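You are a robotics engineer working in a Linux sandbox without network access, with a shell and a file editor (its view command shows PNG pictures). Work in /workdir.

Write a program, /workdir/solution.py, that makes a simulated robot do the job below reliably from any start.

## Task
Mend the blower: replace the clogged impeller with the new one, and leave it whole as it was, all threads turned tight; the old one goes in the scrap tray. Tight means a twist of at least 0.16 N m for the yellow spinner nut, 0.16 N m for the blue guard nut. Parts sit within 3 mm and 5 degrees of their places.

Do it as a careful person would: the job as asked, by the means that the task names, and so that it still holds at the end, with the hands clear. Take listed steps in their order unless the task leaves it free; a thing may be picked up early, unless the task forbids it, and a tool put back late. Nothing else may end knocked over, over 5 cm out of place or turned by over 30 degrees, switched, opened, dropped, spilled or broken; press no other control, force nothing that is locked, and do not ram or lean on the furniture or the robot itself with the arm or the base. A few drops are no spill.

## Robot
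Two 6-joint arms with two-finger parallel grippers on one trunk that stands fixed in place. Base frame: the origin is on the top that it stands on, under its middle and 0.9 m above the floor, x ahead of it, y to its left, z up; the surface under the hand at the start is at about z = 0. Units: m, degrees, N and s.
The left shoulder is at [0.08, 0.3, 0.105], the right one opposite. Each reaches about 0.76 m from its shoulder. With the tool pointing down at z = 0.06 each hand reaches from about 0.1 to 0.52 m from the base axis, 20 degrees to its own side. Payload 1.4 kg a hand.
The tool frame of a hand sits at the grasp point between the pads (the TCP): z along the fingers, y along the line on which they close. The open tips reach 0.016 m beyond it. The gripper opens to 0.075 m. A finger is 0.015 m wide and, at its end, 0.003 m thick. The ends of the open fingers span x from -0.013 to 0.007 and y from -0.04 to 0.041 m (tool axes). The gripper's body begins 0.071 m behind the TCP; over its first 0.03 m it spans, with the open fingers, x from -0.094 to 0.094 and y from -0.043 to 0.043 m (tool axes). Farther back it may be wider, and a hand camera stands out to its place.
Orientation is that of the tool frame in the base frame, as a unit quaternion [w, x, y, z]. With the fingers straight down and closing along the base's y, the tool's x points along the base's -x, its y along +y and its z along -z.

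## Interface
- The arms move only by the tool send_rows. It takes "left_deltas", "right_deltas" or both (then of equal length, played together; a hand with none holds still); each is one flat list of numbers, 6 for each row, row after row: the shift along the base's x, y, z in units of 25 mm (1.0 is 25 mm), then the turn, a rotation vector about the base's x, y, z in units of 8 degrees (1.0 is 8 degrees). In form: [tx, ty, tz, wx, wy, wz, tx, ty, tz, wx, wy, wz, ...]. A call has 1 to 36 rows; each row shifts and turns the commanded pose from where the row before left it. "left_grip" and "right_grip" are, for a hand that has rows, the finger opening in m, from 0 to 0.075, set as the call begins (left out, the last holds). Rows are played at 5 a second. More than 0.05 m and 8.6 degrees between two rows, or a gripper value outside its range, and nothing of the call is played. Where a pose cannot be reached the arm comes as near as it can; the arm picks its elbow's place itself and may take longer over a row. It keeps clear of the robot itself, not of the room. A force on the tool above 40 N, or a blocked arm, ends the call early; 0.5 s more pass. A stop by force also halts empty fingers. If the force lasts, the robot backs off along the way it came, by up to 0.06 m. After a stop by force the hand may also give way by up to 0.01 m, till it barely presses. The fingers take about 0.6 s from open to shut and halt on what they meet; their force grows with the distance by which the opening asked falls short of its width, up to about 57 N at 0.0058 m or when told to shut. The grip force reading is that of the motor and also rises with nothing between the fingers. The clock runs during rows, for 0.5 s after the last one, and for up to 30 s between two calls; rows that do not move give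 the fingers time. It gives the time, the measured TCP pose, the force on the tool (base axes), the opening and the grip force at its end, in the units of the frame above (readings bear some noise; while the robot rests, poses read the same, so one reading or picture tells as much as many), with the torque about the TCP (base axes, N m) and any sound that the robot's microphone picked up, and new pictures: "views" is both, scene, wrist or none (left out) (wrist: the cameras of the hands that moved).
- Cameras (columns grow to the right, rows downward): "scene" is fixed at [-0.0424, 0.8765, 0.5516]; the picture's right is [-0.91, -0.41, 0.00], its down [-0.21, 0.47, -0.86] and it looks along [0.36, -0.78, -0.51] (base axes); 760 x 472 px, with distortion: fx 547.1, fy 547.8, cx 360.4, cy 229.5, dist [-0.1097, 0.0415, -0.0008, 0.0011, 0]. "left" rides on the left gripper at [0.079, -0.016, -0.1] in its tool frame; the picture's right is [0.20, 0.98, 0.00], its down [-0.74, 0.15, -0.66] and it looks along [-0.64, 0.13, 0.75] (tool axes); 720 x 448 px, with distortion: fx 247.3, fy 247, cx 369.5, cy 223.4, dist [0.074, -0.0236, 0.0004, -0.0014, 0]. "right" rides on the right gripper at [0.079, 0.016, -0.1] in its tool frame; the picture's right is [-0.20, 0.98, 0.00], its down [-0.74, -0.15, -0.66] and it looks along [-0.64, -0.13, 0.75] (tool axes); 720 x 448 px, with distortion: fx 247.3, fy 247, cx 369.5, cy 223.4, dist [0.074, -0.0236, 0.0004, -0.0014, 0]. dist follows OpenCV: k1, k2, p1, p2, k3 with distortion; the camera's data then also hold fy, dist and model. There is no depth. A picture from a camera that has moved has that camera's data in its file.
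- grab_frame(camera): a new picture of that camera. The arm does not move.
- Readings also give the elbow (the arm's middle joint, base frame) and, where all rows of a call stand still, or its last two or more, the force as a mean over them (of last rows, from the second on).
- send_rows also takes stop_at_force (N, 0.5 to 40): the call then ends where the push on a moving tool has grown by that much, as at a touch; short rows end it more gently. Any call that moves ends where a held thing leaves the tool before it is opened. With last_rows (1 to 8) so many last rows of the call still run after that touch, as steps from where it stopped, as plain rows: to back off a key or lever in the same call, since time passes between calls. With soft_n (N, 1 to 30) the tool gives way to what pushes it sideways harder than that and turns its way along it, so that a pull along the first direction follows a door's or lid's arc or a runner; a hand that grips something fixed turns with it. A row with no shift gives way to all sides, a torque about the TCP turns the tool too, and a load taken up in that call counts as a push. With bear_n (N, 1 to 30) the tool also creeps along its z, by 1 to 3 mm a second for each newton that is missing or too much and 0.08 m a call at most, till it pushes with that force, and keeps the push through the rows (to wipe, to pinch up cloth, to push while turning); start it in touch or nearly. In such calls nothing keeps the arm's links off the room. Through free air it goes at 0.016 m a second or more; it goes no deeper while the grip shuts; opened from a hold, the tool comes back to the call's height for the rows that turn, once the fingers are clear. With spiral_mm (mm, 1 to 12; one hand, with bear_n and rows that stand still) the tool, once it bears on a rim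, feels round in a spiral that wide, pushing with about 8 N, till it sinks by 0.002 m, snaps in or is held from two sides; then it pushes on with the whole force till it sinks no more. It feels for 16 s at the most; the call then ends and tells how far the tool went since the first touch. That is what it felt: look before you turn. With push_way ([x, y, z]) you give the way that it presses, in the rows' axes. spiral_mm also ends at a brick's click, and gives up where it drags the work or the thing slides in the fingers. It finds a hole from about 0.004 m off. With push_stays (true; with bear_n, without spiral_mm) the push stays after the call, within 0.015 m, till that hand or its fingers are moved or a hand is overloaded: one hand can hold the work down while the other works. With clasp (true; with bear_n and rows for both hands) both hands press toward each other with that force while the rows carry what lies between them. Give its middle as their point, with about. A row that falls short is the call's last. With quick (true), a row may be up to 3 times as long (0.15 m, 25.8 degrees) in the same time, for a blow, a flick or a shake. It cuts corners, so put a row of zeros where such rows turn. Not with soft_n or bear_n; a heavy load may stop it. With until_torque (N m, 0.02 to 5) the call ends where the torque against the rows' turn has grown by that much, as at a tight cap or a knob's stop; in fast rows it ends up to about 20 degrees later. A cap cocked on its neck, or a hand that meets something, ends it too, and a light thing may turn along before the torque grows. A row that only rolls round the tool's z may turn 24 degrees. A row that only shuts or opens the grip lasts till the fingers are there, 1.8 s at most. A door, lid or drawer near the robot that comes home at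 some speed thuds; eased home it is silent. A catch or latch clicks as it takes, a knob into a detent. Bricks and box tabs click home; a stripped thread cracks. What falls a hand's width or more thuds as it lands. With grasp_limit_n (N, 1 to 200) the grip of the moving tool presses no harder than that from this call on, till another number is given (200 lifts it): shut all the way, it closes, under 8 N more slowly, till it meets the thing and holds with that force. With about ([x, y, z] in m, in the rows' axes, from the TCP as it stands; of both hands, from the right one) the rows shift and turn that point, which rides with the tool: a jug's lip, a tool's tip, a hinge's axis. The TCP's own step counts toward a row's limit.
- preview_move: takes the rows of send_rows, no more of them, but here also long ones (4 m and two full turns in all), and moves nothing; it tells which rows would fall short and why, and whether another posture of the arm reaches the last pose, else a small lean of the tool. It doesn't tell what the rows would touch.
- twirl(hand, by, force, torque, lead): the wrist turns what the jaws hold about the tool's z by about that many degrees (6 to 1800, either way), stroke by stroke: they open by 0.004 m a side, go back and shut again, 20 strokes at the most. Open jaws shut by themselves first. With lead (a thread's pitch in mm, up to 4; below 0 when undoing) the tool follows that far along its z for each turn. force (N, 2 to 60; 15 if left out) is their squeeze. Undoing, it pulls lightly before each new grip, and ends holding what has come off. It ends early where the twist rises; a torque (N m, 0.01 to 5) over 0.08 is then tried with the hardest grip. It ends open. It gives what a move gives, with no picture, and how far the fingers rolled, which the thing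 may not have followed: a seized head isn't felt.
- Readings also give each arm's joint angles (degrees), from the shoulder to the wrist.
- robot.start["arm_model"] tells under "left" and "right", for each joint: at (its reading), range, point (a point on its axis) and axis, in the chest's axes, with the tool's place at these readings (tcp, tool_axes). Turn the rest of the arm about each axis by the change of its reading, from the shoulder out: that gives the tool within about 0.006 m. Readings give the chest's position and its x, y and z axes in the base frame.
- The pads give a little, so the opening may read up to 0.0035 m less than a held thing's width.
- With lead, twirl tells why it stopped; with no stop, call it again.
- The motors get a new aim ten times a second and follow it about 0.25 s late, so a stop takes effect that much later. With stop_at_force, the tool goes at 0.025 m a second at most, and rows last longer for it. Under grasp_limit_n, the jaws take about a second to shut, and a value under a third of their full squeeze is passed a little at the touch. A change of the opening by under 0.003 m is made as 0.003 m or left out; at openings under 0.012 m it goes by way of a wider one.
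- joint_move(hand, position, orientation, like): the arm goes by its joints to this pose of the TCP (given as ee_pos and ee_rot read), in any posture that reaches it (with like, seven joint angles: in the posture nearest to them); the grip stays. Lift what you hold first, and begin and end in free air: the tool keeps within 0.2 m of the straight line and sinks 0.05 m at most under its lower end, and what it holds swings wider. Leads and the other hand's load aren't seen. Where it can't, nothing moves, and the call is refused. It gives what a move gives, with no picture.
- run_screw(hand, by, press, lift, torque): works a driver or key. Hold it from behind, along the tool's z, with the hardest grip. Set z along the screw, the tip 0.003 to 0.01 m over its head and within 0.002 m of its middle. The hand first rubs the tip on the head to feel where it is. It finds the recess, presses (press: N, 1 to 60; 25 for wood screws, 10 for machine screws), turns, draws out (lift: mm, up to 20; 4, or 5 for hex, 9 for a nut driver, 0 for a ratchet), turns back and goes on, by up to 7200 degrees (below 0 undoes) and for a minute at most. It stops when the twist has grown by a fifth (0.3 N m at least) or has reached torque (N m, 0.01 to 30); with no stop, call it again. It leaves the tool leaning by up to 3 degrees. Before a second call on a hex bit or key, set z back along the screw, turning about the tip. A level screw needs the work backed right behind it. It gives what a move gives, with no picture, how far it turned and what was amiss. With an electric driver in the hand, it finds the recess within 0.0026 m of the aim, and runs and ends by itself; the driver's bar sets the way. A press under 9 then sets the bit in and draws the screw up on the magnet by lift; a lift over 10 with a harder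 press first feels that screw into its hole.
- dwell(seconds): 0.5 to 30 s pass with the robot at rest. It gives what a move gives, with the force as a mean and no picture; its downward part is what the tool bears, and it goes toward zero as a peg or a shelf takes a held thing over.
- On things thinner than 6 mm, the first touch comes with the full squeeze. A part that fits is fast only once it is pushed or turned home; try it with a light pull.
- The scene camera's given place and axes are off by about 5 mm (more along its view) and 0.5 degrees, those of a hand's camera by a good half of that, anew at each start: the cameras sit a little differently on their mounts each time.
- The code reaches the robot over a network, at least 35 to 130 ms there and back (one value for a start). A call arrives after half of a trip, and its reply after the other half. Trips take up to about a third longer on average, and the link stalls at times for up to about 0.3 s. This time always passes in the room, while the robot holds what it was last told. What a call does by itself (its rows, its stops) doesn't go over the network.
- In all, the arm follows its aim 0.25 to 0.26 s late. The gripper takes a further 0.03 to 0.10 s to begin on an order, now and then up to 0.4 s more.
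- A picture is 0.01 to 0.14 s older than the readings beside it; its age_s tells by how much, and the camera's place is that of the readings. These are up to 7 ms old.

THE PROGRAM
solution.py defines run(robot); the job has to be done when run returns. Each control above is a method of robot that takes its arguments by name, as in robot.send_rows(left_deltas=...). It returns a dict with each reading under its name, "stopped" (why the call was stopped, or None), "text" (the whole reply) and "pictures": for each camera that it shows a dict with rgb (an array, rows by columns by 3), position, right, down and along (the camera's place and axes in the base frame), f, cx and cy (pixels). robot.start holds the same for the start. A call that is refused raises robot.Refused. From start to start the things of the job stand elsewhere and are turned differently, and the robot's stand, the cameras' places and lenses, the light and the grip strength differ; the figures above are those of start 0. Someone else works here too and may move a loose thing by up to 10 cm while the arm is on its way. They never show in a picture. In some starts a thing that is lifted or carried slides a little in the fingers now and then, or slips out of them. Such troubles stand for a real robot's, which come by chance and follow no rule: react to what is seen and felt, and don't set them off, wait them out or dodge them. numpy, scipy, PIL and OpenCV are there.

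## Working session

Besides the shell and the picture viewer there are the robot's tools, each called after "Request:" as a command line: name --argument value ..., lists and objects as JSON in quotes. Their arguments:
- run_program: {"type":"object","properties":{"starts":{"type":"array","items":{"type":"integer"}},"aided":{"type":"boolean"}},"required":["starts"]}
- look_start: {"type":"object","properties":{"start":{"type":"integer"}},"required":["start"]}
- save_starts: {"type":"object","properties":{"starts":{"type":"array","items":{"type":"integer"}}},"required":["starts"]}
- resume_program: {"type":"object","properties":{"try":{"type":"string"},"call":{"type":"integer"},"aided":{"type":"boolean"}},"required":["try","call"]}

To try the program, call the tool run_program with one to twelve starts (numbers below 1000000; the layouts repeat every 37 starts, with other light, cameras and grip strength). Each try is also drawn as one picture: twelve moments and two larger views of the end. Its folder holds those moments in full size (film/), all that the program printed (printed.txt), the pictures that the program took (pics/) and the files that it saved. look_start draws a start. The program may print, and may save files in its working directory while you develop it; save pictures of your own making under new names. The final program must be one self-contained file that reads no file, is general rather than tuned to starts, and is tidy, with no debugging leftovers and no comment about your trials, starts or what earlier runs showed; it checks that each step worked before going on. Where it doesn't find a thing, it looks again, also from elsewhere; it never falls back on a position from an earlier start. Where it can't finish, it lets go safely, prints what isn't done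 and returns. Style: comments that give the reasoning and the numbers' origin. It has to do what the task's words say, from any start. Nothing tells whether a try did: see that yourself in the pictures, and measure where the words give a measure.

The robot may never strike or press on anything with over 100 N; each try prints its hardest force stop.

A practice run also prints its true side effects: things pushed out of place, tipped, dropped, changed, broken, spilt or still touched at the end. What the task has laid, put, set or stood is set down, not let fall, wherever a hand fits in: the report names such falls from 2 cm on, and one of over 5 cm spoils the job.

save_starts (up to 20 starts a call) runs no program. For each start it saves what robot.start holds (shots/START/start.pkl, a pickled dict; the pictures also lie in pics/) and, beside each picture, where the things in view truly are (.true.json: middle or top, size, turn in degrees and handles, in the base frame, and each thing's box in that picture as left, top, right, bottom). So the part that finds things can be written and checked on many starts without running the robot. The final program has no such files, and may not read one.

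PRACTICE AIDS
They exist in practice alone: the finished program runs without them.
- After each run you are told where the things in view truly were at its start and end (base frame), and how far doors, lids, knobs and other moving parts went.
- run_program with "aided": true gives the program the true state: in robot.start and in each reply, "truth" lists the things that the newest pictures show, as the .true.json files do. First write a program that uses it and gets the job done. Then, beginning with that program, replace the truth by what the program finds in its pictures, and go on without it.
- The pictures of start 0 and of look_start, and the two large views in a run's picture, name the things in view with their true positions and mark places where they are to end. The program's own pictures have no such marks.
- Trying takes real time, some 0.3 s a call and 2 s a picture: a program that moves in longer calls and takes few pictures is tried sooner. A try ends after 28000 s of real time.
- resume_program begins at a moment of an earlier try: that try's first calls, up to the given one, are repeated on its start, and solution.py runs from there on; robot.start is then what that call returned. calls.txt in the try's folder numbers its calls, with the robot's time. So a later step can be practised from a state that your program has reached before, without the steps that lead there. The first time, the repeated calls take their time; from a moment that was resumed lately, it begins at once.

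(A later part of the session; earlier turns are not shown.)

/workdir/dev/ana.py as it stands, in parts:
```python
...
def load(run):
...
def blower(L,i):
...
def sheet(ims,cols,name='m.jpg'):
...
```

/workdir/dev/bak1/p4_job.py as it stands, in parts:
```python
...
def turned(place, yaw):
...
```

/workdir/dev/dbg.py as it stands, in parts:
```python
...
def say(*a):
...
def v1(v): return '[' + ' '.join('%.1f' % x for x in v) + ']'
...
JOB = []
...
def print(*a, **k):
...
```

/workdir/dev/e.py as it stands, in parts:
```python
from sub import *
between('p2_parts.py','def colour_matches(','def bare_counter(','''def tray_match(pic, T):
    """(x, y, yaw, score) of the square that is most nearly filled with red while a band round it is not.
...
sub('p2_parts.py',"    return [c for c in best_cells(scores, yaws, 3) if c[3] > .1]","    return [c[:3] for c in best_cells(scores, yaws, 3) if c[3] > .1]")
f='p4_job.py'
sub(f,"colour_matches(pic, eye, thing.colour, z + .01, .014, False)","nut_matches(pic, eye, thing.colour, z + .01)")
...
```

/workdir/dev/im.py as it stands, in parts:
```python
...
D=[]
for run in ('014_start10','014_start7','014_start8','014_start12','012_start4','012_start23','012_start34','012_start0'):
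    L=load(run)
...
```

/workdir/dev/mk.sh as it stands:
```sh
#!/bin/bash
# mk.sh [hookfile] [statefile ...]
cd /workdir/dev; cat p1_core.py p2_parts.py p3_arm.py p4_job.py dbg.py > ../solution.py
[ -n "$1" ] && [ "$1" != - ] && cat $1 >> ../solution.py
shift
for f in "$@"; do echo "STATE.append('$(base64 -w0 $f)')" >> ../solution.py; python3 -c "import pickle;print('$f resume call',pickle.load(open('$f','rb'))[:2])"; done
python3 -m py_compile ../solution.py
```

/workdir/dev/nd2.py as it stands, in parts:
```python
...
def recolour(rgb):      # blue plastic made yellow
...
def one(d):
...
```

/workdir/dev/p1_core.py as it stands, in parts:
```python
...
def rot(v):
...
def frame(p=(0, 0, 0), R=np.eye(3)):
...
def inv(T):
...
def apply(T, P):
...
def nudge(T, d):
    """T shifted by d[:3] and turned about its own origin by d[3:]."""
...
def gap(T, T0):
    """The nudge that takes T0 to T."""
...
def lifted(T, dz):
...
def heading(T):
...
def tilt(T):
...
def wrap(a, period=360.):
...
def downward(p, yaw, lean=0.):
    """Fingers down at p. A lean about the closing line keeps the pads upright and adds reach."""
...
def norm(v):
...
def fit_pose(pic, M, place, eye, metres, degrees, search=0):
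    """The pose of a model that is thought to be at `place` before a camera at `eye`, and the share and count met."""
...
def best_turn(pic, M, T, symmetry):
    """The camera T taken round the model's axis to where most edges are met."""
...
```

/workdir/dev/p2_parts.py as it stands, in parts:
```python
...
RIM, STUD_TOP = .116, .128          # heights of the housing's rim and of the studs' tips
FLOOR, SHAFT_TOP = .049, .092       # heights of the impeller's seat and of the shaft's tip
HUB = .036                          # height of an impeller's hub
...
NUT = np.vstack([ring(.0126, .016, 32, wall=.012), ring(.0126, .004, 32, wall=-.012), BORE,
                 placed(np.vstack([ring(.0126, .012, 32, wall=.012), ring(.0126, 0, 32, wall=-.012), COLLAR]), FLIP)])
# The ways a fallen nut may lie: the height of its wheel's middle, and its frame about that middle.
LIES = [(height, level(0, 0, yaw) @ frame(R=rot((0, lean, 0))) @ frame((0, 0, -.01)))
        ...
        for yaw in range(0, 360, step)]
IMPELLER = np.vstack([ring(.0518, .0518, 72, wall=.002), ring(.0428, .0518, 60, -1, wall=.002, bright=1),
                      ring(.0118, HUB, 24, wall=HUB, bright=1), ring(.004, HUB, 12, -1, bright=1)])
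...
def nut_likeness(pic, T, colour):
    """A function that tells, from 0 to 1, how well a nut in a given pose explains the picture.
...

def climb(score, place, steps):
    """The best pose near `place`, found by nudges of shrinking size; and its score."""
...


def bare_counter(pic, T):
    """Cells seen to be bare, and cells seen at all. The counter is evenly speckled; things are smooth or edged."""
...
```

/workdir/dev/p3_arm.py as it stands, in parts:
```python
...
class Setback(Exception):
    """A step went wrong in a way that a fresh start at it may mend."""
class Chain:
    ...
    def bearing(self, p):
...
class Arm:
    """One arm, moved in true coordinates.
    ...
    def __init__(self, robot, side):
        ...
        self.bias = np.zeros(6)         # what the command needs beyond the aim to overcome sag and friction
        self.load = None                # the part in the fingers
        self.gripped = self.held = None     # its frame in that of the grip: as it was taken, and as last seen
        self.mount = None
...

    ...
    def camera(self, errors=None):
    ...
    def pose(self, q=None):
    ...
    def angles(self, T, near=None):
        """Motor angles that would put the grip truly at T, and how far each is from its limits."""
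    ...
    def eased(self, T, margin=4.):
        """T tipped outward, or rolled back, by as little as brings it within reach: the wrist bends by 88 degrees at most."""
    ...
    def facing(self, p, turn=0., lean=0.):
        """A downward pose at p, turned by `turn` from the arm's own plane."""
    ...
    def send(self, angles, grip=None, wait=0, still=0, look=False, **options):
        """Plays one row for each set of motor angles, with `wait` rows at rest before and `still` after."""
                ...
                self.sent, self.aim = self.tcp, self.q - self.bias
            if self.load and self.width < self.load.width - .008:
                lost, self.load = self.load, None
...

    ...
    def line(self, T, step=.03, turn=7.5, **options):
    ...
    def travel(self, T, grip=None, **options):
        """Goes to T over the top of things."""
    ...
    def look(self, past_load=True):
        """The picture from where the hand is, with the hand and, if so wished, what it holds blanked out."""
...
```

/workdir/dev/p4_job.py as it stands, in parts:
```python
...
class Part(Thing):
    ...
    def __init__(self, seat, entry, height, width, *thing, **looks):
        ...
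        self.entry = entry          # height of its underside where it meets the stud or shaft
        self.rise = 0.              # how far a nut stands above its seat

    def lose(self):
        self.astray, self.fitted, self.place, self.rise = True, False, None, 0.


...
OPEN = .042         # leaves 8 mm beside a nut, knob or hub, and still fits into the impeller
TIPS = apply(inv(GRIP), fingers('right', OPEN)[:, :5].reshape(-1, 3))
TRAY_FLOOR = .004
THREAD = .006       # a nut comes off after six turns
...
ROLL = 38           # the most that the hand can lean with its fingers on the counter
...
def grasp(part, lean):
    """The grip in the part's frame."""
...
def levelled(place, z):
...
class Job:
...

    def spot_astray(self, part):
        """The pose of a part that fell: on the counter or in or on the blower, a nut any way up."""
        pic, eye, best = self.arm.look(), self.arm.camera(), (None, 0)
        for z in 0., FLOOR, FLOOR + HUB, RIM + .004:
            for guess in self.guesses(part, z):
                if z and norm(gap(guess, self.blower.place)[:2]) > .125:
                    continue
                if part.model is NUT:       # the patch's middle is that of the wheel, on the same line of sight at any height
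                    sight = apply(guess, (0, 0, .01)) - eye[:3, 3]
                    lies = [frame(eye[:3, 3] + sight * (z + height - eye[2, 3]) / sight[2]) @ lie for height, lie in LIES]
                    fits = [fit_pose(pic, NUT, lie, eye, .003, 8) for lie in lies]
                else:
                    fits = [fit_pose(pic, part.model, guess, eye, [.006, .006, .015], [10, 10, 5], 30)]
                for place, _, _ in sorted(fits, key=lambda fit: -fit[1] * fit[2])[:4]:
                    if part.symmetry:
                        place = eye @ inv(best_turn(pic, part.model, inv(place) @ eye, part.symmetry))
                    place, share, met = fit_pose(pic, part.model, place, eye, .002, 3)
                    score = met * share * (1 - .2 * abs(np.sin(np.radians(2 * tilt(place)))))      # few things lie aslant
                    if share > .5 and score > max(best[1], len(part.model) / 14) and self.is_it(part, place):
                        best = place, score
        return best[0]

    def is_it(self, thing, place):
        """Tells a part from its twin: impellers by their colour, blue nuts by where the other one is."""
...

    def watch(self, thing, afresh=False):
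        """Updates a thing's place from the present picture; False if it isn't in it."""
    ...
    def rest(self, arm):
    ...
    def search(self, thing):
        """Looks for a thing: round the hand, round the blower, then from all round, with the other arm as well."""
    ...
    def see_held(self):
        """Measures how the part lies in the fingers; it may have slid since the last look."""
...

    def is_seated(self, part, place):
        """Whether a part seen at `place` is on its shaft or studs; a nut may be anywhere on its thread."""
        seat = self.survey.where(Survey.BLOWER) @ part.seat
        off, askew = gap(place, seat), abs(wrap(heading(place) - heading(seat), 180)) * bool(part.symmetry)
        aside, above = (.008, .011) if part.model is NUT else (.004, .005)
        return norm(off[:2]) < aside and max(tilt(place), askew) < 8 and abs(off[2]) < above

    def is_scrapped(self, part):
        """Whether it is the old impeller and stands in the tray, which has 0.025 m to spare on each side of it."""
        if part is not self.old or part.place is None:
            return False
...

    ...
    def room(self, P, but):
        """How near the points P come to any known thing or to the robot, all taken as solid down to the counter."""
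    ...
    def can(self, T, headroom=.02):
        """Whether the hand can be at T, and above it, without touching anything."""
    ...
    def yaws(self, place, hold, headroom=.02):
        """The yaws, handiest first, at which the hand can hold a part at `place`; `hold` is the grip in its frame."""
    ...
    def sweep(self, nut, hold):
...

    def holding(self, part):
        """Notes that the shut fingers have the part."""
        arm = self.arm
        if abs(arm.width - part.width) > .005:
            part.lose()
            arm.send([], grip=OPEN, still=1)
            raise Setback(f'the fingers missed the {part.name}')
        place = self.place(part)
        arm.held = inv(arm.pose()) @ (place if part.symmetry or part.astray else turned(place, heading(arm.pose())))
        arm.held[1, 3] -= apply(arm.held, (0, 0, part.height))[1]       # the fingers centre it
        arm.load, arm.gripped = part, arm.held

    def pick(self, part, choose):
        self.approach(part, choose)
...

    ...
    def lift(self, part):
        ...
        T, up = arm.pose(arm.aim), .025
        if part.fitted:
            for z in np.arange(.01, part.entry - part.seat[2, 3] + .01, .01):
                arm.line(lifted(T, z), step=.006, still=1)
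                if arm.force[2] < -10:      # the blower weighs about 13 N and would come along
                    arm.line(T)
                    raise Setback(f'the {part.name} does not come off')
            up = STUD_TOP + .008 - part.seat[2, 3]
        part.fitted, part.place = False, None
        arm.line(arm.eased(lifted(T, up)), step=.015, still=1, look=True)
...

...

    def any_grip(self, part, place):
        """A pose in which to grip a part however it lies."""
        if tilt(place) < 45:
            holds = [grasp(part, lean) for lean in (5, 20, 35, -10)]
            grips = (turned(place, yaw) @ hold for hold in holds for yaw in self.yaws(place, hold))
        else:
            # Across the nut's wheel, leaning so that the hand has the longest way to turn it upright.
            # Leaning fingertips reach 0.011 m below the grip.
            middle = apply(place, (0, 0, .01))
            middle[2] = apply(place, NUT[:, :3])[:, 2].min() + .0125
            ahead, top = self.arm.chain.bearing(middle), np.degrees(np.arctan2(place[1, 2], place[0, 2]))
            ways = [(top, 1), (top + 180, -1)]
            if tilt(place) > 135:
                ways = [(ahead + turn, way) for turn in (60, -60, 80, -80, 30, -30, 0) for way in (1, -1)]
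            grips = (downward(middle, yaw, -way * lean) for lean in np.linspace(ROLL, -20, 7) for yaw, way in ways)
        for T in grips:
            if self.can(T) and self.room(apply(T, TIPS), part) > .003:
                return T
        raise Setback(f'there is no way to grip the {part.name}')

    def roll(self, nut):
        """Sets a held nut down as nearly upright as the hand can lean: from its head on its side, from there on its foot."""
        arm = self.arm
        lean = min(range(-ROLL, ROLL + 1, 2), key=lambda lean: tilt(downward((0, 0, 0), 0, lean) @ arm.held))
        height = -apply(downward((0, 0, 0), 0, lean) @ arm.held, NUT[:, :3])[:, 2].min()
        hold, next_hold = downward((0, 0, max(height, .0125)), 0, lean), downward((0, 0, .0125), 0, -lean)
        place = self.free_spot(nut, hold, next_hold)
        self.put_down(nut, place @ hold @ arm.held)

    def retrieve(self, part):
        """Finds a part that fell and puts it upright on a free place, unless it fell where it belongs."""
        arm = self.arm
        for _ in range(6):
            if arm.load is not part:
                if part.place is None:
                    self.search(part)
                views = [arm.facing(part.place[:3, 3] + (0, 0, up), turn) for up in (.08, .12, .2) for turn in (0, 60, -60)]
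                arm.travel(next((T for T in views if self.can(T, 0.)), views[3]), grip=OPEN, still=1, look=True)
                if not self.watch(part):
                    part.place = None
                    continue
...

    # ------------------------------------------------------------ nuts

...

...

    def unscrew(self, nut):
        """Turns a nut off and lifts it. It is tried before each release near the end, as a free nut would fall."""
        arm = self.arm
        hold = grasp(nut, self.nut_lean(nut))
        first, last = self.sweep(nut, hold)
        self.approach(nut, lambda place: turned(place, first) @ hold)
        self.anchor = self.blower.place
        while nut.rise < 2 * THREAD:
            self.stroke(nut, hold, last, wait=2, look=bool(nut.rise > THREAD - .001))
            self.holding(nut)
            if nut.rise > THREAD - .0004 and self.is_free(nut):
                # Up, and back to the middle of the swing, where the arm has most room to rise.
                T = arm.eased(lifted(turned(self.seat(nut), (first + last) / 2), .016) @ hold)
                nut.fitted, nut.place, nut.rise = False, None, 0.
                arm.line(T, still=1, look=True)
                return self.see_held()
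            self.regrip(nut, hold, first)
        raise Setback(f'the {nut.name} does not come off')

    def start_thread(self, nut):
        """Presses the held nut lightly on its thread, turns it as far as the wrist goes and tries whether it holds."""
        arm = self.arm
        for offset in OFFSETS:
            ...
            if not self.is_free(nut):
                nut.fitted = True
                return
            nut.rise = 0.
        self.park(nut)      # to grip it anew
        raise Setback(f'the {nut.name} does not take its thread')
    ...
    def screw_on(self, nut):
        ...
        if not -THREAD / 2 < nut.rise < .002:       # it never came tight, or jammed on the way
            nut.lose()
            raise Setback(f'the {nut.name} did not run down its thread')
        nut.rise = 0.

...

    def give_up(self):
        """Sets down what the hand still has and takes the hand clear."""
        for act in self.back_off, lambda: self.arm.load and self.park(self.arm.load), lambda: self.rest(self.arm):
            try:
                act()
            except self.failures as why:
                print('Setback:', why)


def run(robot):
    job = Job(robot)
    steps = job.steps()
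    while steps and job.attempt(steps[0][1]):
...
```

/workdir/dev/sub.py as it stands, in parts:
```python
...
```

```bash
cd /workdir/dev; cp p?_*.py bak1/; python3 - <<'E'
from sub import *
f='p4_job.py'
sub(f,'''        self.rise = 0.              # how far a nut stands above its seat

    def lose(self):
        self.astray, self.fitted, self.place, self.rise = True, False, None, 0.
''','''        self.rise = 0.              # how far a nut stands above its seat, or would if it fell on its thread

    def lose(self):
        self.astray, self.fitted, self.place = True, False, None
''')
between(f,'    def spot_astray(self, part):','    def is_it(','''    def spot_astray(self, part):
        """The pose of a part that fell: on the counter or in or on the blower, a nut any way up."""
        pic, eye, fits = self.arm.look(), self.arm.camera(), []
        guesses = [guess for z in (0., FLOOR, FLOOR + HUB, RIM + .004) for guess in self.guesses(part, z)
                   if not z or norm(gap(guess, self.blower.place)[:2]) < .125]
        if part.model is NUT:
            likeness = nut_likeness(pic, eye, part.colour)
            lies = [lie for guess in guesses for lie in nut_lies(guess, eye)]
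            for lie in sorted(lies, key=likeness)[-8:]:
                place, score = climb(likeness, lie)
                fits += [(score - .06 * abs(np.sin(np.radians(2 * tilt(place)))), place)] * (score > .3)    # few things lie aslant
        else:
            for guess in guesses:
                place = fit_pose(pic, part.model, guess, eye, [.006, .006, .015], [10, 10, 5], 30)[0]
                if part.symmetry:
                    place = eye @ inv(best_turn(pic, part.model, inv(place) @ eye, part.symmetry))
                place, share, met = fit_pose(pic, part.model, place, eye, .002, 3)
                fits += [(met * share, place)] * (share > .5 and met * share > len(part.model) / 14)
        return max((fit for fit in fits if self.is_it(part, fit[1])), key=lambda fit: fit[0], default=(0, None))[1]

''')
between(f,'    def is_seated(self, part, place):','    def is_scrapped(','''    def is_seated(self, part, place):
        """Whether a part that is seen at `place` is on its shaft or studs."""
        seat = self.seat(part)
        off, askew = gap(place, seat)[:3], abs(wrap(heading(place) - heading(seat), 180)) * bool(part.symmetry)
        if part.model is NUT:       # its distance from the camera is only roughly known
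            sight = place[:3, 3] - self.arm.camera()[:3, 3]
            return tilt(place) < 8 and abs(off[2]) < .012 and norm(np.cross(off, sight)) < .005 * norm(sight)
        return max(tilt(place), askew) < 8 and norm(off[:2]) < .004 and abs(off[2]) < .005

''')
between(f,'    def holding(self, part):','    def pick(','''    def holding(self, part):
        """Notes that the shut fingers have the part."""
        arm, place = self.arm, self.place(part)
        held = inv(arm.pose()) @ (place if part.symmetry or part.astray else turned(place, heading(arm.pose())))
        if abs(arm.width - (.015 if abs(held[1, 2]) > .7 else part.width)) > .005:      # 0.015: a nut by its faces
            part.lose()
            arm.send([], grip=OPEN, still=1)
            raise Setback(f'the fingers missed the {part.name}')
        held[1, 3] -= apply(held, (0, 0, .008))[1]      # the fingers centre it
        arm.load, arm.span, arm.gripped, arm.held = part, arm.width, held, held

''')
sub(f,'''        if part.fitted:
            for z in np.arange(.01, part.entry - part.seat[2, 3] + .01, .01):
                arm.line(lifted(T, z), step=.006, still=1)
                if arm.force[2] < -10:      # the blower weighs about 13 N and would come along
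                    arm.line(T)
                    raise Setback(f'the {part.name} does not come off')
            up = STUD_TOP + .008 - part.seat[2, 3]
''','''        if self.place(part)[2, 3] > FLOOR / 2:
            for z in np.arange(.01, part.entry - part.seat[2, 3] + .01, .01):
                arm.line(arm.eased(lifted(T, z), 0.), step=.006, still=1)
                if arm.force[2] < -10:      # the blower weighs about 13 N and would come along
                    arm.line(T)
                    self.let_go()
                    raise Setback(f'the {part.name} does not come off')
            up = max(STUD_TOP + .008 - self.place(part)[2, 3], .02)
''')
between(f,'    def any_grip(self, part, place):','    # ------------------------------------------------------------ nuts','''    def any_grip(self, part, place):
        """A pose in which to grip a part however it lies."""
        if tilt(place) < 45:
            holds = [grasp(part, lean) for lean in (5, 20, 35, -10)]
            grips = [turned(place, yaw) @ hold for hold in holds for yaw in self.yaws(place, hold)]
        else:
            # Across the nut's wheel, leaning so that the hand has the longest way to turn it upright; where
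            # there is no room for that, by its faces. Leaning fingertips reach 0.011 m below the grip.
            middle = apply(place, (0, 0, .01))
            middle[2] = apply(place, NUT[:, :3])[:, 2].min() + .0125
            ahead, top = self.arm.chain.bearing(middle), np.degrees(np.arctan2(place[1, 2], place[0, 2]))
            ways, faces = [(top, 1), (top + 180, -1)], [top + 90, top - 90]
            if tilt(place) > 135:
                ways, faces = [(ahead + turn, way) for turn in (60, -60, 80, -80, 30, -30, 0) for way in (1, -1)], []
            grips = [downward(middle, yaw, -way * lean) for lean in np.linspace(ROLL, -20, 10) for yaw, way in ways]
            grips += [downward(middle, yaw, lean) for lean in (5, 20, -10, 35) for yaw in faces]
        for clearance in .003, .001:
            for T in grips:
                if self.room(apply(T, TIPS), part) > clearance and self.can(T):
                    return T
        raise Setback(f'there is no way to grip the {part.name}')

    def roll(self, nut):
        """Sets a held nut down as nearly upright as the hand can lean: from its head on its side, from there on its foot."""
        arm = self.arm

        def tipped(lean):
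            return downward((0, 0, 0), 0, lean) @ arm.held

        for inward in 32, 24, 12:       # the wrist allows less lean inward than outward
            lean = min(range(-inward, ROLL + 1, 2), key=lambda lean: tilt(tipped(lean)) + .3 * abs(lean))
            height = max(-apply(tipped(lean), NUT[:, :3])[:, 2].min(), .0125)
            hold, next_hold = downward((0, 0, height), 0, lean), downward((0, 0, .0125), 0, -min(lean, inward))
            if next(self.free_spots(nut, hold, next_hold), None) is not None:
                break
        self.put_down(nut, self.free_spot(nut, hold, next_hold) @ hold @ arm.held)

    def retrieve(self, part):
        """Finds a part that fell and puts it upright on a free place, unless it fell where it belongs."""
        arm = self.arm
        for _ in range(6):
            if arm.load is not part:
                if part.place is None:
                    self.search(part)
                views = [arm.facing(part.place[:3, 3] + (0, 0, up), turn) for up in (.08, .12, .2) for turn in (0, 60, -60)]
                arm.travel(next((T for T in views if self.can(T, 0.)), views[3]), grip=OPEN, still=1, look=True)
                if part.place[2, 3] > FLOOR / 2:
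                    self.watch(self.blower)
                if not self.watch(part):
                    part.place = None
                    continue
                if self.is_seated(part, part.place):
                    part.astray, part.fitted = False, True
                    if part.model is NUT:       # there is no telling how well it is on its thread
                        self.take_off(part)
                    return
                if self.is_scrapped(part):
                    part.astray, part.place = False, levelled(part.place, TRAY_FLOOR)
                    return
                self.pick(part, lambda place: self.any_grip(part, place))
            if part.model is not NUT or -arm.held[2, 2] > np.cos(np.radians(ROLL)):
                return self.park(part)
            self.roll(part)
        raise Setback(f'the {part.name} cannot be put upright')

''')
between(f,'    def unscrew(self, nut):','    def start_thread(','''    def unscrew(self, nut):
        """Turns a nut off and lifts it. It is tried before each release near the end, as a free nut would fall."""
        arm = self.arm
        hold = grasp(nut, self.nut_lean(nut))
        first, last = self.sweep(nut, hold)
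        self.approach(nut, lambda place: turned(place, first) @ hold)
        self.anchor = self.blower.place
        end = last if nut.rise < THREAD else first      # a nut that only lies on its thread is tried at once
        while nut.rise < 2 * THREAD:
            self.stroke(nut, hold, end, wait=2, look=bool(nut.rise > THREAD - .001))
            self.holding(nut)
            if nut.rise > THREAD - .0004 and self.is_free(nut):
                # Up, and back to the middle of the swing, where the arm has most room to rise.
                T = arm.eased(lifted(turned(self.seat(nut), (first + last) / 2), .016) @ hold)
                nut.fitted, nut.place, nut.rise = False, None, THREAD
                arm.line(T, still=1, look=True)
                return self.see_held()
            self.regrip(nut, hold, first)
            end = last
        raise Setback(f'the {nut.name} does not come off')

''')
sub(f,'''                nut.fitted = True
                return
            nut.rise = 0.
''','''                nut.fitted = True
                return
            nut.rise = THREAD
''')
sub(f,'''            nut.lose()
            raise Setback(f'the {nut.name} did not run down its thread')''','''            nut.lose()
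            nut.rise = nut.rise if nut.rise > 0 else THREAD
            raise Setback(f'the {nut.name} did not run down its thread')''')
between(f,'    def give_up(self):','def run(robot):','''    def give_up(self):
        """Sets down what the hand still has, on a free place or else right where it is, and takes the hand clear."""
        arm = self.arm
        for act in (self.back_off, lambda: arm.load and self.park(arm.load), lambda: arm.load and self.lower(-.01, .004),
                    lambda: arm.load and self.let_go(), lambda: self.rest(arm)):
            try:
                act()
            except self.failures as why:
                print('Setback:', why)


''')
f='p3_arm.py'
sub(f,"        self.load = None                # the part in the fingers\n","        self.load = self.span = None    # the part in the fingers, and their opening round it\n")
sub(f,"self.width < self.load.width - .008","self.width < self.span - .008")
f='p2_parts.py'
between(f,"# The ways a fallen nut may lie","IMPELLER = ","")
between(f,"def climb(","def bare_counter(",'''def nut_lies(upright, T):
    """The ways in which a nut may lie where the camera T would see an upright one. It lies aslant only on something."""
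    floor, sight = upright[2, 3], apply(upright, (0, 0, .01)) - T[:3, 3]
    ways = [(0, .01, 360), (90, .013, 20), (180, .006, 360)] + [(35, .013, 45), (145, .012, 45)] * bool(floor)
    for lean, height, step in ways:     # height: of the wheel's middle
        middle = T[:3, 3] + sight * (floor + height - T[2, 3]) / sight[2]
        for yaw in range(0, 360, step):
            yield frame(middle, rot((0, 0, yaw)) @ rot((0, lean, 0))) @ frame((0, 0, -.01))


def climb(score, place):
    """The best pose near `place`, found by ever smaller level shifts and turns; and its score."""
    best, steps = score(place), np.diag([.0015, .0015, 0, 0, 0, 8])[[0, 1, 5]]
    for size in 1, 1, .5, .5, .25:
        for d in np.vstack([steps, -steps]) * size:
            value = score(nudge(place, d))
            if value > best:
                best, place = value, nudge(place, d)
    return place, best


''')
E
python3 nd2.py; cat fake.py | head -70
```

```text
# dry run against a kinematic stand-in with stubbed vision, to catch plain errors and planning failures
import sys,pickle,numpy as np,importlib.util,os,time,cv2,traceback
sys.path.insert(0,'/workdir/dev'); from lay import things
os.makedirs('/tmp/fk',exist_ok=True); os.chdir('/tmp/fk')
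sp=importlib.util.spec_from_file_location('s','/workdir/solution.py'); m=importlib.util.module_from_spec(sp); sys.modules['s']=m; sp.loader.exec_module(m)
J={}
class Fake:
    class Refused(Exception): pass
    def __init__(s,n):
        s.start=pickle.load(open(f'/workdir/shots/{n}/start.pkl','rb'))
        for p in s.start['pictures'].values(): p['rgb']=p['rgb'][:8,:8].copy()
        s.r=dict(s.start); s.T={}; s.C={}; s.M={}; s.t=0; s.q={}; s.pics=0; s.low=1
        for h in('left','right'):
            s.T[h]=m.frame(s.r[h+'_ee_pos'],m.Rotation.from_quat(np.roll(s.r[h+'_ee_rot'],-1)).as_matrix()); s.C[h]=m.Chain(s.r['arm_model'][h],np.array(s.r['chest position'])); s.M[h]=m.inv(s.T[h])@m.Picture(s.r['pictures'][h]).T; s.q[h]=s.C[h].ik(s.T[h])
    def send_rows(s,**k):
        r=dict(s.r); r['pictures']={}; r['stopped']=None; r['text']=''; job=J['job']
        for h in('left','right'):
            if h+'_deltas' not in k: continue
            R=np.reshape(k[h+'_deltas'],(-1,6))*([.025]*3+[8]*3); assert 1<=len(R)<=36; s.t+=len(R)*.2+.6; f=3 if k.get('quick') else 1
            if 'until_torque' in k and [p for p in job.parts if p.fitted and p.rise<0]: R=R[:4]
            for d in R:
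                assert m.norm(d[:3])<.05*f and m.norm(d[3:])<8.6*f,d
                s.T[h]=m.nudge(s.T[h],d); q=s.C[h].ik(s.T[h],s.q[h]); s.q[h]=s.q[h] if q is None else q
            T=s.T[h].copy(); a=job.arm; r[h+'_wrist_force']=[0,0,0]; r[h+'_moment']=[0,0,0]
            if h+'_grip' in k: r[h+'_gripper_width']=max(k[h+'_grip'],.024)
            if a.load and a.side==h and not a.load.fitted and 'lower' in [f.name for f in traceback.extract_stack()]:
                P=T@m.GRIP@a.held; on=m.norm(P[:2,3]-job.blower.place[:2,3])<.11
                z=(a.load.entry-.001 if a.load.model is m.NUT else a.load.seat[2,3]) if on else 0
                pen=max(0,z-P[2,3]); T[2,3]+=pen; r[h+'_wrist_force']=[0,0,pen*2500]
            nut=[p for p in job.parts if p.fitted and p.rise<0]
            if nut:
                r[h+'_moment']=[0,0,.5]
                if 'until_torque' in k: r['stopped']='torque'; s.T[h]=T
            q=s.q[h]=s.C[h].ik(T,s.q[h]) if s.C[h].ik(T,s.q[h]) is not None else s.C[h].ik(T); r[h+'_ee_pos']=T[:3,3].tolist(); r[h+'_ee_rot']=np.roll(m.Rotation.from_matrix(T[:3,:3]).as_quat(),1).tolist(); r[h+'_joint angles']=np.insert(q,2,0).tolist()
            if 'views' in k: s.pics+=1; c=T@s.M[h]; r['pictures'][h]={**s.start['pictures'][h],'position':c[:3,3],'right':c[:3,0],'down':c[:3,1],'along':c[:3,2]}
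        r['clock']=s.t; s.r=r; return r
def go(n):
    TT=things(n); tt={t['name']:t for t in TT if 'centre' in t}; lv=lambda n:m.level(*tt[n]['centre'][:2],tt[n]['yaw'])
    G=m.GRID; bare=((G[...,0]>-.075)&(np.abs(G[...,1])<.69)&(G[...,0]<.54)).astype(np.uint8)
    for t in TT:
        if 'corners' in t: cv2.fillPoly(bare,[np.array([m.cell(np.array(c)) for c in t['corners']])],0)
    for y in(.3,-.3): cv2.rectangle(bare,m.cell(np.array([.02,y-.105])),m.cell(np.array([.1,y+.105])),0,-1)
    cv2.rectangle(bare,m.cell(np.array([-.1,-.2])),m.cell(np.array([.08,.2])),0,-1)
    m.bare_counter=lambda *a:(bare>0,bare>=0)
    init=m.Job.__init__
    def i2(s,r): init(s,r); J['job']=s
    m.Job.__init__=i2
    def spot(s,t,z=0): return lv({'blower':'grey inlet guard'}.get(t.name,t.name)),1
    def watch(s,t,**k):
        s.arm.look(); t=s.blower if t.fitted else t
        if t.place is None: t.place=spot(s,t)[0]
        if t is s.blower: s.survey.expect(s.survey.BLOWER,t.place,0,0)
        return True
    m.fit_pose=lambda pic,M,place,*a:(place,1,99)
    m.Job.spot=spot; m.Job.watch=watch; m.Job.see_held=lambda s:s.arm.look(); m.Survey.observe=lambda *a:np.eye(4); m.Survey.observe_fingers=lambda *a:True
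    def is_free(s,nut): s.arm.line(m.lifted(s.arm.pose(),.004),still=1,look=True); s.arm.line(m.lifted(s.arm.pose(),-.004)); return nut.fitted and nut.rise>.0059
    m.Job.is_free=is_free
    m.LOG.clear(); t=time.time(); f=Fake(n); m.NOTES=open(f'notes{n}.txt','w'); print(n,end=' '); m.run(f); j=J['job']; m.Job.__init__=init
    print('   cpu %.0f sim %.0f calls %d pics %d'%(time.time()-t,f.t,len(m.LOG),f.pics),'spots',[np.round(p.place[:2,3],2).tolist() for p in j.parts[:4] if p.place is not None],flush=True)
for n in sys.argv[1:]: go(int(n))multiprocessing.pool.RemoteTraceback: 
"""
Traceback (most recent call last):
  File "/workdir/dev/nd2.py", line 25, in one
    t=time.time(); P=job.spot_astray(part); t=time.time()-t
                     ~~~~~~~~~~~~~~~^^^^^^
  File "<string>", line 929, in spot_astray
TypeError: can't multiply sequence by non-int of type 'numpy.bool'
"""

The above exception was the direct cause of the following exception:

Traceback (most recent call last):
  File "/workdir/dev/nd2.py", line 32, in <module>
    R=Pool(8).map(one,S)
TypeError: can't multiply sequence by non-int of type 'numpy.bool'
```

```bash
cd /workdir/dev; python3 - <<'E'
from sub import *
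f='p4_job.py'
sub(f,'''                fits += [(score - .06 * abs(np.sin(np.radians(2 * tilt(place)))), place)] * (score > .3)    # few things lie aslant
''','''                if score > .3:      # a true fit gives 0.4 to 0.8; few things lie aslant
                    fits.append((score - .06 * abs(np.sin(np.radians(2 * tilt(place)))), place))
''')
sub(f,'''                fits += [(met * share, place)] * (share > .5 and met * share > len(part.model) / 14)
''','''                if share > .5 and met * share > len(part.model) / 14:
                    fits.append((met * share, place))
''')
E
cat > h_slip.py <<'E'

# practice hook: lets carried parts fall on the way so as to exercise the recovery
RNG = np.random.default_rng()
SLIP = dict(rows=None, seen=set())
CHANCE = {'blue nut': .45, 'yellow nut': .4, 'guard': .3, 'clogged impeller': .4, 'new impeller': .4}
_send = Arm.send
def send(arm, angles, grip=None, **k):
    import sys
    names = [f.name for f in traceback.extract_stack()]
    if arm.load and not arm.load.fitted and 'travel' in names and len(angles) > 1:
        key = JOB[1]
        if key not in SLIP['seen']:
            SLIP['seen'].add(key); SLIP['rows'] = int(RNG.integers(1, 13)) if RNG.random() < CHANCE[arm.load.name] else None
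        if SLIP['rows'] is not None:
            n = SLIP['rows']
            if n >= len(angles): SLIP['rows'] = max(n - len(angles), 1)
            else:
                SLIP['rows'] = None; part = arm.load
                _send(arm, angles[:n]); arm.load = None; _send(arm, angles[n:n + 1], grip=.034); _send(arm, [], grip=0., still=6, look=True)
                say('DROP', part.name, 'from', v1(arm.pose()[:3, 3] * 1000), [(t['centre'], t['tilt']) for t in arm.reply.get('truth', []) if part.name.split()[0].replace('guard', 'inlet') in t['name'] and 'centre' in t])
                part.lose(); raise Setback('practice drop ' + part.name)
    return _send(arm, angles, grip, **k)
Arm.send = send
E
python3 nd2.py; ./mk.sh -; python3 fake.py 0 8 23
```

```text
('b', 0, False, False) 26 none 1 ok 23 mean [-1.52  1.22  0.    0.    0.  ] sd [2.67 2.52 0.   0.   0.  ] [('14_t7', 188, 29, None), ('14_t7', 214, 25, 90), ('14_10', 434, 15, 0)]
('b', 0, True, False) 26 none 0 ok 26 mean [ 5.92 -1.85 -7.    0.    0.  ] sd [1.9  2.31 0.   0.   0.  ] []
('b', 30, True, False) 5 none 0 ok 5 mean [2.68 3.41 0.36 1.   0.  ] sd [1.35 0.18 0.   0.   0.  ] []
('b', 30, True, True) 5 none 0 ok 5 mean [2.66 3.44 0.36 1.   0.  ] sd [1.17 0.31 0.   0.   0.  ] []
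('b', 90, False, False) 37 none 0 ok 35 mean [-1.29 -0.87  1.    2.63  0.  ] sd [1.63 2.19 0.   2.07 0.  ] [('16_17', 190, 19, 180), ('16_17', 198, 16, 180)]
('b', 90, False, True) 37 none 0 ok 32 mean [-1.49 -1.18  1.    2.72  0.  ] sd [1.75 2.17 0.   2.2  0.  ] [('16_13', 117, 29, 176), ('16_17', 93, 19, 177), ('16_17', 96, 20, 180), ('16_17', 99, 18, 172)]
('b', 180, False, False) 5 none 0 ok 5 mean [-1.84 -1.51  0.    0.    0.  ] sd [2.24 1.45 0.   0.   0.  ] []
('b', 180, False, True) 5 none 0 ok 5 mean [-2.27 -1.64  0.    0.    0.  ] sd [1.89 1.4  0.   0.   0.  ] []
('b', 180, True, False) 24 none 0 ok 24 mean [ 3.54  2.85 -1.    0.75  0.  ] sd [2.67 2.03 0.   0.43 0.  ] []
('b', 180, True, True) 24 none 0 ok 24 mean [ 3.44  2.86 -1.    0.75  0.  ] sd [2.64 2.05 0.   0.43 0.  ] []
('y', 0, False, False) 22 none 0 ok 19 mean [-2.56  1.99  0.    0.    0.  ] sd [1.41 2.66 0.   0.   0.  ] [('14_10', 176, 19, 0), ('14_10', 251, 18, 0), ('14_10', 252, 15, 0)]
time 0.6343809973310541
0 ended at step 12 837.7999999999985
   cpu 9 sim 838 calls 441 pics 161 spots []
8 ended at step 12 859.3999999999992
   cpu 9 sim 859 calls 452 pics 167 spots []
23 ended at step 12 867.2000000000002
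   cpu 9 sim 867 calls 447 pics 164 spots []
```

```bash
cd /workdir/dev; cat > t8.py <<'E'
import sys; sys.argv=sys.argv[:1]
from nd2 import *
ims=[]
for run,i,fake in (('016_start17',190,0),('016_start17',198,0),('016_start17',194,0),('016_start17',96,1),('016_start17',99,1),('014_start10',176,0),('014_start10',251,0),('014_start10',434,0),('014_start7',188,0),('014_start7',214,0)):
  for d in [d for d in D if d['run']==run and d['i']==i][:1]:
    im=cv2.imdecode(d['pic']['rgb'],1); im=(recolour(im) if fake else im)[...,::-1]; h=.022*247/d['d']*1.6
    c=cv2.warpAffine(im,np.array([[120/h,0,120-d['u'][0]*120/h],[0,120/h,120-d['u'][1]*120/h]]),(240,240),flags=cv2.INTER_CUBIC)
    c=gam(c,.7); cv2.putText(c,'%s %d %s'%(d['run'][-2:],d['i'],np.round(one(dict(d,fake=fake))[0]) if one(d)[0] is not None else None),(2,10),0,.38,(0,0,255)); ims.append(c)
sheet(ims,5)
E
python3 t8.py
```

```text
(no output)
```

View /workdir/dev/m.jpg

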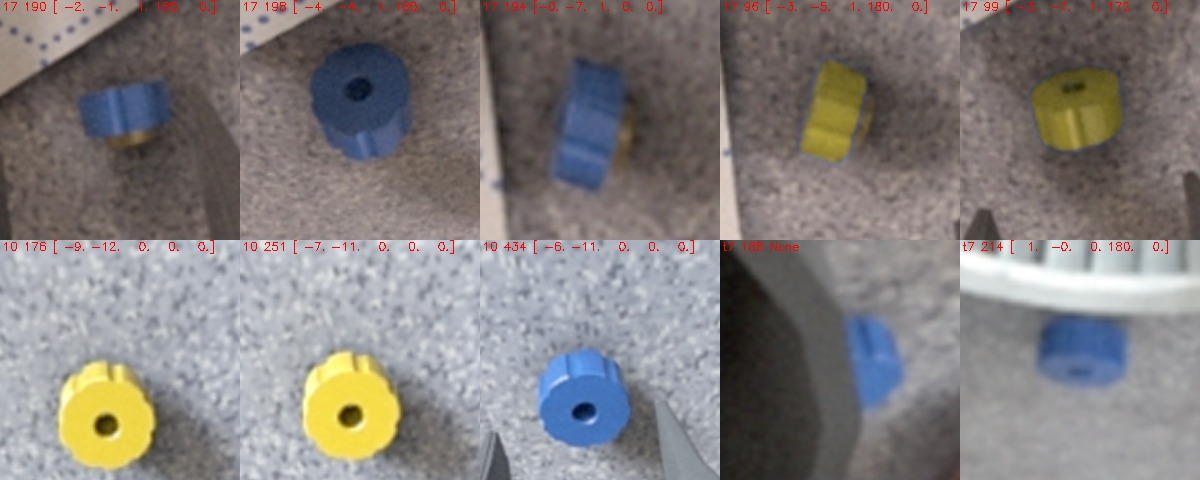

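```bash
cd /workdir/dev; ./mk.sh h_slip.py
```

```text
(no output)
```

Request:
run_program --starts '[11,14,19,25]' --aided true

```text
start 11: the program ran to its end; ended at 665 s after 291 calls; force stops 0; side effects: none; picture: runs/018_start11/film.png
truly, at the start (base frame, m): spare hood blower middle [0.335, -0.101, 0.064], turned -48.0 degrees; new impeller middle [0.151, 0.14, 0.026], turned -127.0 degrees; grey inlet guard middle [0.328, -0.108, 0.128], turned -48.0 degrees; yellow spinner nut middle [0.328, -0.108, 0.093], turned -48.0 degrees; blue guard nut middle [0.262, -0.035, 0.129], turned -48.0 degrees; blue guard nut middle [0.393, -0.181, 0.129], turned -48.0 degrees; clogged impeller middle [0.328, -0.108, 0.075], turned -48.0 degrees; scrap tray top [0.364, 0.201, 0.004], turned -96.0 degrees; scrap tray middle [0.364, 0.201, 0.015], turned -96.0 degrees; measuring jug middle [0.6, 0.31, 0.073], turned 110.0 degrees; washing-up liquid middle [0.63, -0.39, 0.113], turned -80.0 degrees; dial middle [0.65, -0.3, 0.048], turned to 0.0 degrees (shut 0.0, open 355.0); kitchen timer middle [0.65, -0.3, 0.017], turned -90.0 degrees; new grease filter middle [0.34, -0.543, 0.004], its own corners [[0.162, -0.283, 0.005], [0.162, -0.805, 0.005], [0.519, -0.805, 0.005], [0.519, -0.282, 0.005]], 100% lying open; saucepan middle [0.585, 0.03, 0.067], turned -90.0 degrees; new carbon filter middle [0.328, -0.555, 0.002], its own corners [[0.149, -0.295, 0.002], [0.15, -0.817, 0.002], [0.507, -0.817, 0.002], [0.508, -0.294, 0.002]], 100% lying open
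truly, at the end (base frame, m): spare hood blower middle [0.337, -0.1, 0.064], turned -48.0 degrees; new impeller middle [0.151, 0.14, 0.026], turned -127.0 degrees; grey inlet guard middle [0.329, -0.107, 0.128], turned -48.0 degrees; yellow spinner nut middle [0.329, -0.107, 0.093], turned -48.0 degrees; blue guard nut middle [0.218, 0.025, 0.008], turned -113.0 degrees; blue guard nut middle [0.083, -0.591, 0.012], turned 62.0 degrees; clogged impeller middle [0.329, -0.107, 0.075], turned -48.0 degrees; scrap tray top [0.364, 0.201, 0.004], turned -96.0 degrees; new carbon filter middle [0.328, -0.555, 0.002], its own corners [[0.149, -0.295, 0.002], [0.15, -0.817, 0.002], [0.507, -0.817, 0.002], [0.508, -0.294, 0.002]], 100% lying open; new grease filter middle [0.34, -0.543, 0.004], its own corners [[0.162, -0.283, 0.005], [0.162, -0.805, 0.005], [0.519, -0.805, 0.005], [0.519, -0.282, 0.005]], 100% lying open
truly, parts that move: dial turns from 0 (shut) to 355 (open) degrees: 0 at the start, 0 to 0 on the way, 0 at the end
Setback: practice drop blue nut #116
Setback: the blue nut could not be approached #172
Setback: the blue nut could not be approached #201
Setback: the blue nut could not be approached #230
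Setback: the blue nut could not be approached #259
Setback: the blue nut could not be approached #288
NOT DONE take off the second guard nut
ended at step 3 664.7

start 14: the program ran to its end; ended at 729 s after 396 calls; force stops 0; side effects: none; picture: runs/018_start14/film.png
truly, at the start (base frame, m): spare hood blower middle [0.23, 0.127, 0.064], turned -23.0 degrees; new impeller middle [0.183, 0.444, 0.026], turned 165.0 degrees; grey inlet guard middle [0.226, 0.117, 0.128], turned -23.0 degrees; yellow spinner nut middle [0.226, 0.117, 0.093], turned -23.0 degrees; blue guard nut middle [0.135, 0.155, 0.129], turned -23.0 degrees; blue guard nut middle [0.316, 0.08, 0.129], turned -23.0 degrees; clogged impeller middle [0.226, 0.117, 0.075], turned -23.0 degrees; scrap tray top [0.397, 0.457, 0.004], turned -22.0 degrees; new grease filter middle [0.39, -0.293, 0.004], its own corners [[0.212, -0.033, 0.005], [0.212, -0.555, 0.005], [0.569, -0.555, 0.005], [0.569, -0.032, 0.005]], 100% lying open; new carbon filter middle [0.378, -0.305, 0.002], its own corners [[0.199, -0.045, 0.002], [0.2, -0.567, 0.002], [0.557, -0.567, 0.002], [0.558, -0.044, 0.002]], 100% lying open; scrap tray middle [0.397, 0.457, 0.015], turned -22.0 degrees; saucepan middle [0.635, 0.28, 0.067], turned -90.0 degrees; scrubbing brush middle [0.665, -0.26, 0.042], turned -95.0 degrees; sponge middle [0.655, -0.393, 0.016]; washing-up liquid middle [0.68, -0.14, 0.113], turned -80.0 degrees; measuring jug middle [0.65, 0.56, 0.073], turned 110.0 degrees
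truly, at the end (base frame, m): spare hood blower middle [0.23, 0.129, 0.064], turned -23.0 degrees; new impeller middle [0.218, 0.463, 0.026], turned 153.0 degrees; grey inlet guard middle [0.148, 0.596, 0.012], turned 139.0 degrees; yellow spinner nut middle [0.423, 0.162, 0.008], turned 78.0 degrees; blue guard nut middle [0.352, 0.261, 0.008], turned -73.0 degrees; blue guard nut middle [0.307, 0.315, 0.008], turned -48.0 degrees; clogged impeller middle [0.396, 0.457, 0.03], turned 52.0 degrees; scrap tray middle [0.397, 0.457, 0.015], turned -22.0 degrees; top drawer unit drawer middle [0.157, -0.477, -0.122], slid to 0.0 (shut 0.0, open 0.475); new carbon filter middle [0.378, -0.305, 0.002], its own corners [[0.199, -0.045, 0.002], [0.2, -0.567, 0.002], [0.557, -0.567, 0.002], [0.558, -0.044, 0.002]], 100% lying open; teaspoon middle [0.05, 0.12, 0.007], turned -86.0 degrees; new grease filter middle [0.39, -0.293, 0.004], its own corners [[0.212, -0.033, 0.005], [0.212, -0.555, 0.005], [0.569, -0.555, 0.005], [0.569, -0.032, 0.005]], 100% lying open
truly, parts that move: top drawer unit drawer slides from 0 (shut) to 475 (open) mm: 0 at the start, 0 to 0 on the way, 0 at the end; dial turns from 0 (shut) to 355 (open) degrees: 0 at the start, 0 to 0 on the way, 0 at the end
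Setback: practice drop blue nut #61
Setback: the blue nut left the fingers #99
Setback: practice drop clogged impeller #333
step 7  'inlet') in t['name'] and 'centre' in t])
                                                                                ~^^^^^^^^
KeyError: 'tilt'

start 19: the program ran to its end; ended at 485 s after 151 calls; force stops 0; side effects: none; picture: runs/018_start19/film.png
truly, at the start (base frame, m): spare hood blower middle [0.229, -0.076, 0.064], turned -87.0 degrees; new impeller middle [0.157, 0.163, 0.026], turned 87.0 degrees; grey inlet guard middle [0.219, -0.077, 0.128], turned -87.0 degrees; yellow spinner nut middle [0.219, -0.077, 0.093], turned -87.0 degrees; blue guard nut middle [0.214, 0.021, 0.129], turned -87.0 degrees; blue guard nut middle [0.224, -0.175, 0.129], turned -87.0 degrees; clogged impeller middle [0.219, -0.077, 0.075], turned -87.0 degrees; scrap tray top [0.341, 0.228, 0.004], turned -62.0 degrees; scrap tray middle [0.341, 0.228, 0.015], turned -62.0 degrees; measuring jug middle [0.6, 0.31, 0.073], turned 110.0 degrees; washing-up liquid middle [0.63, -0.39, 0.113], turned -80.0 degrees; dial middle [0.65, -0.3, 0.048], turned to 0.0 degrees (shut 0.0, open 355.0); kitchen timer middle [0.65, -0.3, 0.017], turned -90.0 degrees; new grease filter middle [0.34, -0.543, 0.004], its own corners [[0.162, -0.283, 0.005], [0.162, -0.805, 0.005], [0.519, -0.805, 0.005], [0.519, -0.282, 0.005]], 100% lying open; saucepan middle [0.585, 0.03, 0.067], turned -90.0 degrees; new carbon filter middle [0.328, -0.555, 0.002], its own corners [[0.149, -0.295, 0.002], [0.15, -0.817, 0.002], [0.507, -0.817, 0.002], [0.508, -0.294, 0.002]], 100% lying open
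truly, at the end (base frame, m): spare hood blower middle [0.229, -0.076, 0.064], turned -87.0 degrees; new impeller middle [0.157, 0.163, 0.026], turned 87.0 degrees; grey inlet guard middle [0.219, -0.077, 0.128], turned -87.0 degrees; yellow spinner nut middle [0.219, -0.077, 0.093], turned -87.0 degrees; blue guard nut middle [0.105, -0.19, 0.012], turned 58.0 degrees; blue guard nut middle [0.224, -0.174, 0.129], turned -87.0 degrees; clogged impeller middle [0.219, -0.077, 0.075], turned -87.0 degrees; scrap tray top [0.341, 0.228, 0.004], turned -62.0 degrees; teaspoon middle [0.0, -0.13, 0.007], turned -86.0 degrees
truly, parts that move: dial turns from 0 (shut) to 355 (open) degrees: 0 at the start, 0 to 0 on the way, 0 at the end; top drawer unit drawer slides from 0 (shut) to 475 (open) mm: 0 at the start, 0 to 0 on the way, 0 at the end
Setback: practice drop blue nut #68
Setback: the blue nut cannot be put upright #93
Setback: the blue nut cannot be put upright #117
Setback: the blue nut cannot be put upright #143
Setback: the way was blocked #148
Setback: a place is out of reach #150
NOT DONE take off the first guard nut
Setback: a place is out of reach #151
Setback: a place is out of reach #151
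ended at step 2 485.4

start 25: the program ran to its end; ended at 1080 s after 615 calls; force stops 0; side effects: none; picture: runs/018_start25/film.png
truly, at the start (base frame, m): spare hood blower middle [0.25, 0.109, 0.064], turned -91.0 degrees; new impeller middle [0.213, 0.453, 0.026], turned -56.0 degrees; grey inlet guard middle [0.24, 0.109, 0.128], turned -91.0 degrees; yellow spinner nut middle [0.24, 0.109, 0.093], turned -91.0 degrees; blue guard nut middle [0.241, 0.207, 0.129], turned -91.0 degrees; blue guard nut middle [0.238, 0.011, 0.129], turned -91.0 degrees; clogged impeller middle [0.24, 0.109, 0.075], turned -91.0 degrees; scrap tray top [0.401, 0.418, 0.004], turned -78.0 degrees; new grease filter middle [0.39, -0.293, 0.004], its own corners [[0.212, -0.033, 0.005], [0.212, -0.555, 0.005], [0.569, -0.555, 0.005], [0.569, -0.032, 0.005]], 100% lying open; new carbon filter middle [0.378, -0.305, 0.002], its own corners [[0.199, -0.045, 0.002], [0.2, -0.567, 0.002], [0.557, -0.567, 0.002], [0.558, -0.044, 0.002]], 100% lying open; scrap tray middle [0.401, 0.418, 0.015], turned -78.0 degrees; scrubbing brush middle [0.665, -0.26, 0.042], turned -95.0 degrees; sponge middle [0.655, -0.393, 0.016]; washing-up liquid middle [0.68, -0.14, 0.113], turned -80.0 degrees; saucepan middle [0.635, 0.28, 0.067], turned -90.0 degrees; teaspoon middle [0.05, 0.12, 0.007], turned -86.0 degrees
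truly, at the end (base frame, m): spare hood blower middle [0.25, 0.111, 0.064], turned -93.0 degrees; new impeller middle [0.24, 0.112, 0.075], turned -151.0 degrees; grey inlet guard middle [0.24, 0.112, 0.128], turned -93.0 degrees; yellow spinner nut middle [0.24, 0.111, 0.093], turned -121.0 degrees; blue guard nut middle [0.244, 0.209, 0.129], turned -116.0 degrees; blue guard nut middle [0.235, 0.014, 0.129], turned -113.0 degrees; clogged impeller middle [0.399, 0.419, 0.03], turned -27.0 degrees; top drawer unit drawer middle [0.157, -0.477, -0.122], slid to 0.0 (shut 0.0, open 0.475); scrap tray middle [0.401, 0.418, 0.015], turned -78.0 degrees; new carbon filter middle [0.378, -0.305, 0.002], its own corners [[0.199, -0.045, 0.002], [0.2, -0.567, 0.002], [0.557, -0.567, 0.002], [0.558, -0.044, 0.002]], 100% lying open; new grease filter middle [0.39, -0.293, 0.004], its own corners [[0.212, -0.033, 0.005], [0.212, -0.555, 0.005], [0.569, -0.555, 0.005], [0.569, -0.032, 0.005]], 100% lying open
truly, parts that move: top drawer unit drawer slides from 0 (shut) to 475 (open) mm: 0 at the start, 0 to 0 on the way, 0 at the end; dial turns from 0 (shut) to 355 (open) degrees: 0 at the start, 0 to 0 on the way, 0 at the end
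Setback: practice drop clogged impeller #204
Setback: the clogged impeller left the fingers #220
Setback: practice drop blue nut #516
ended at step 12 1079.7
```

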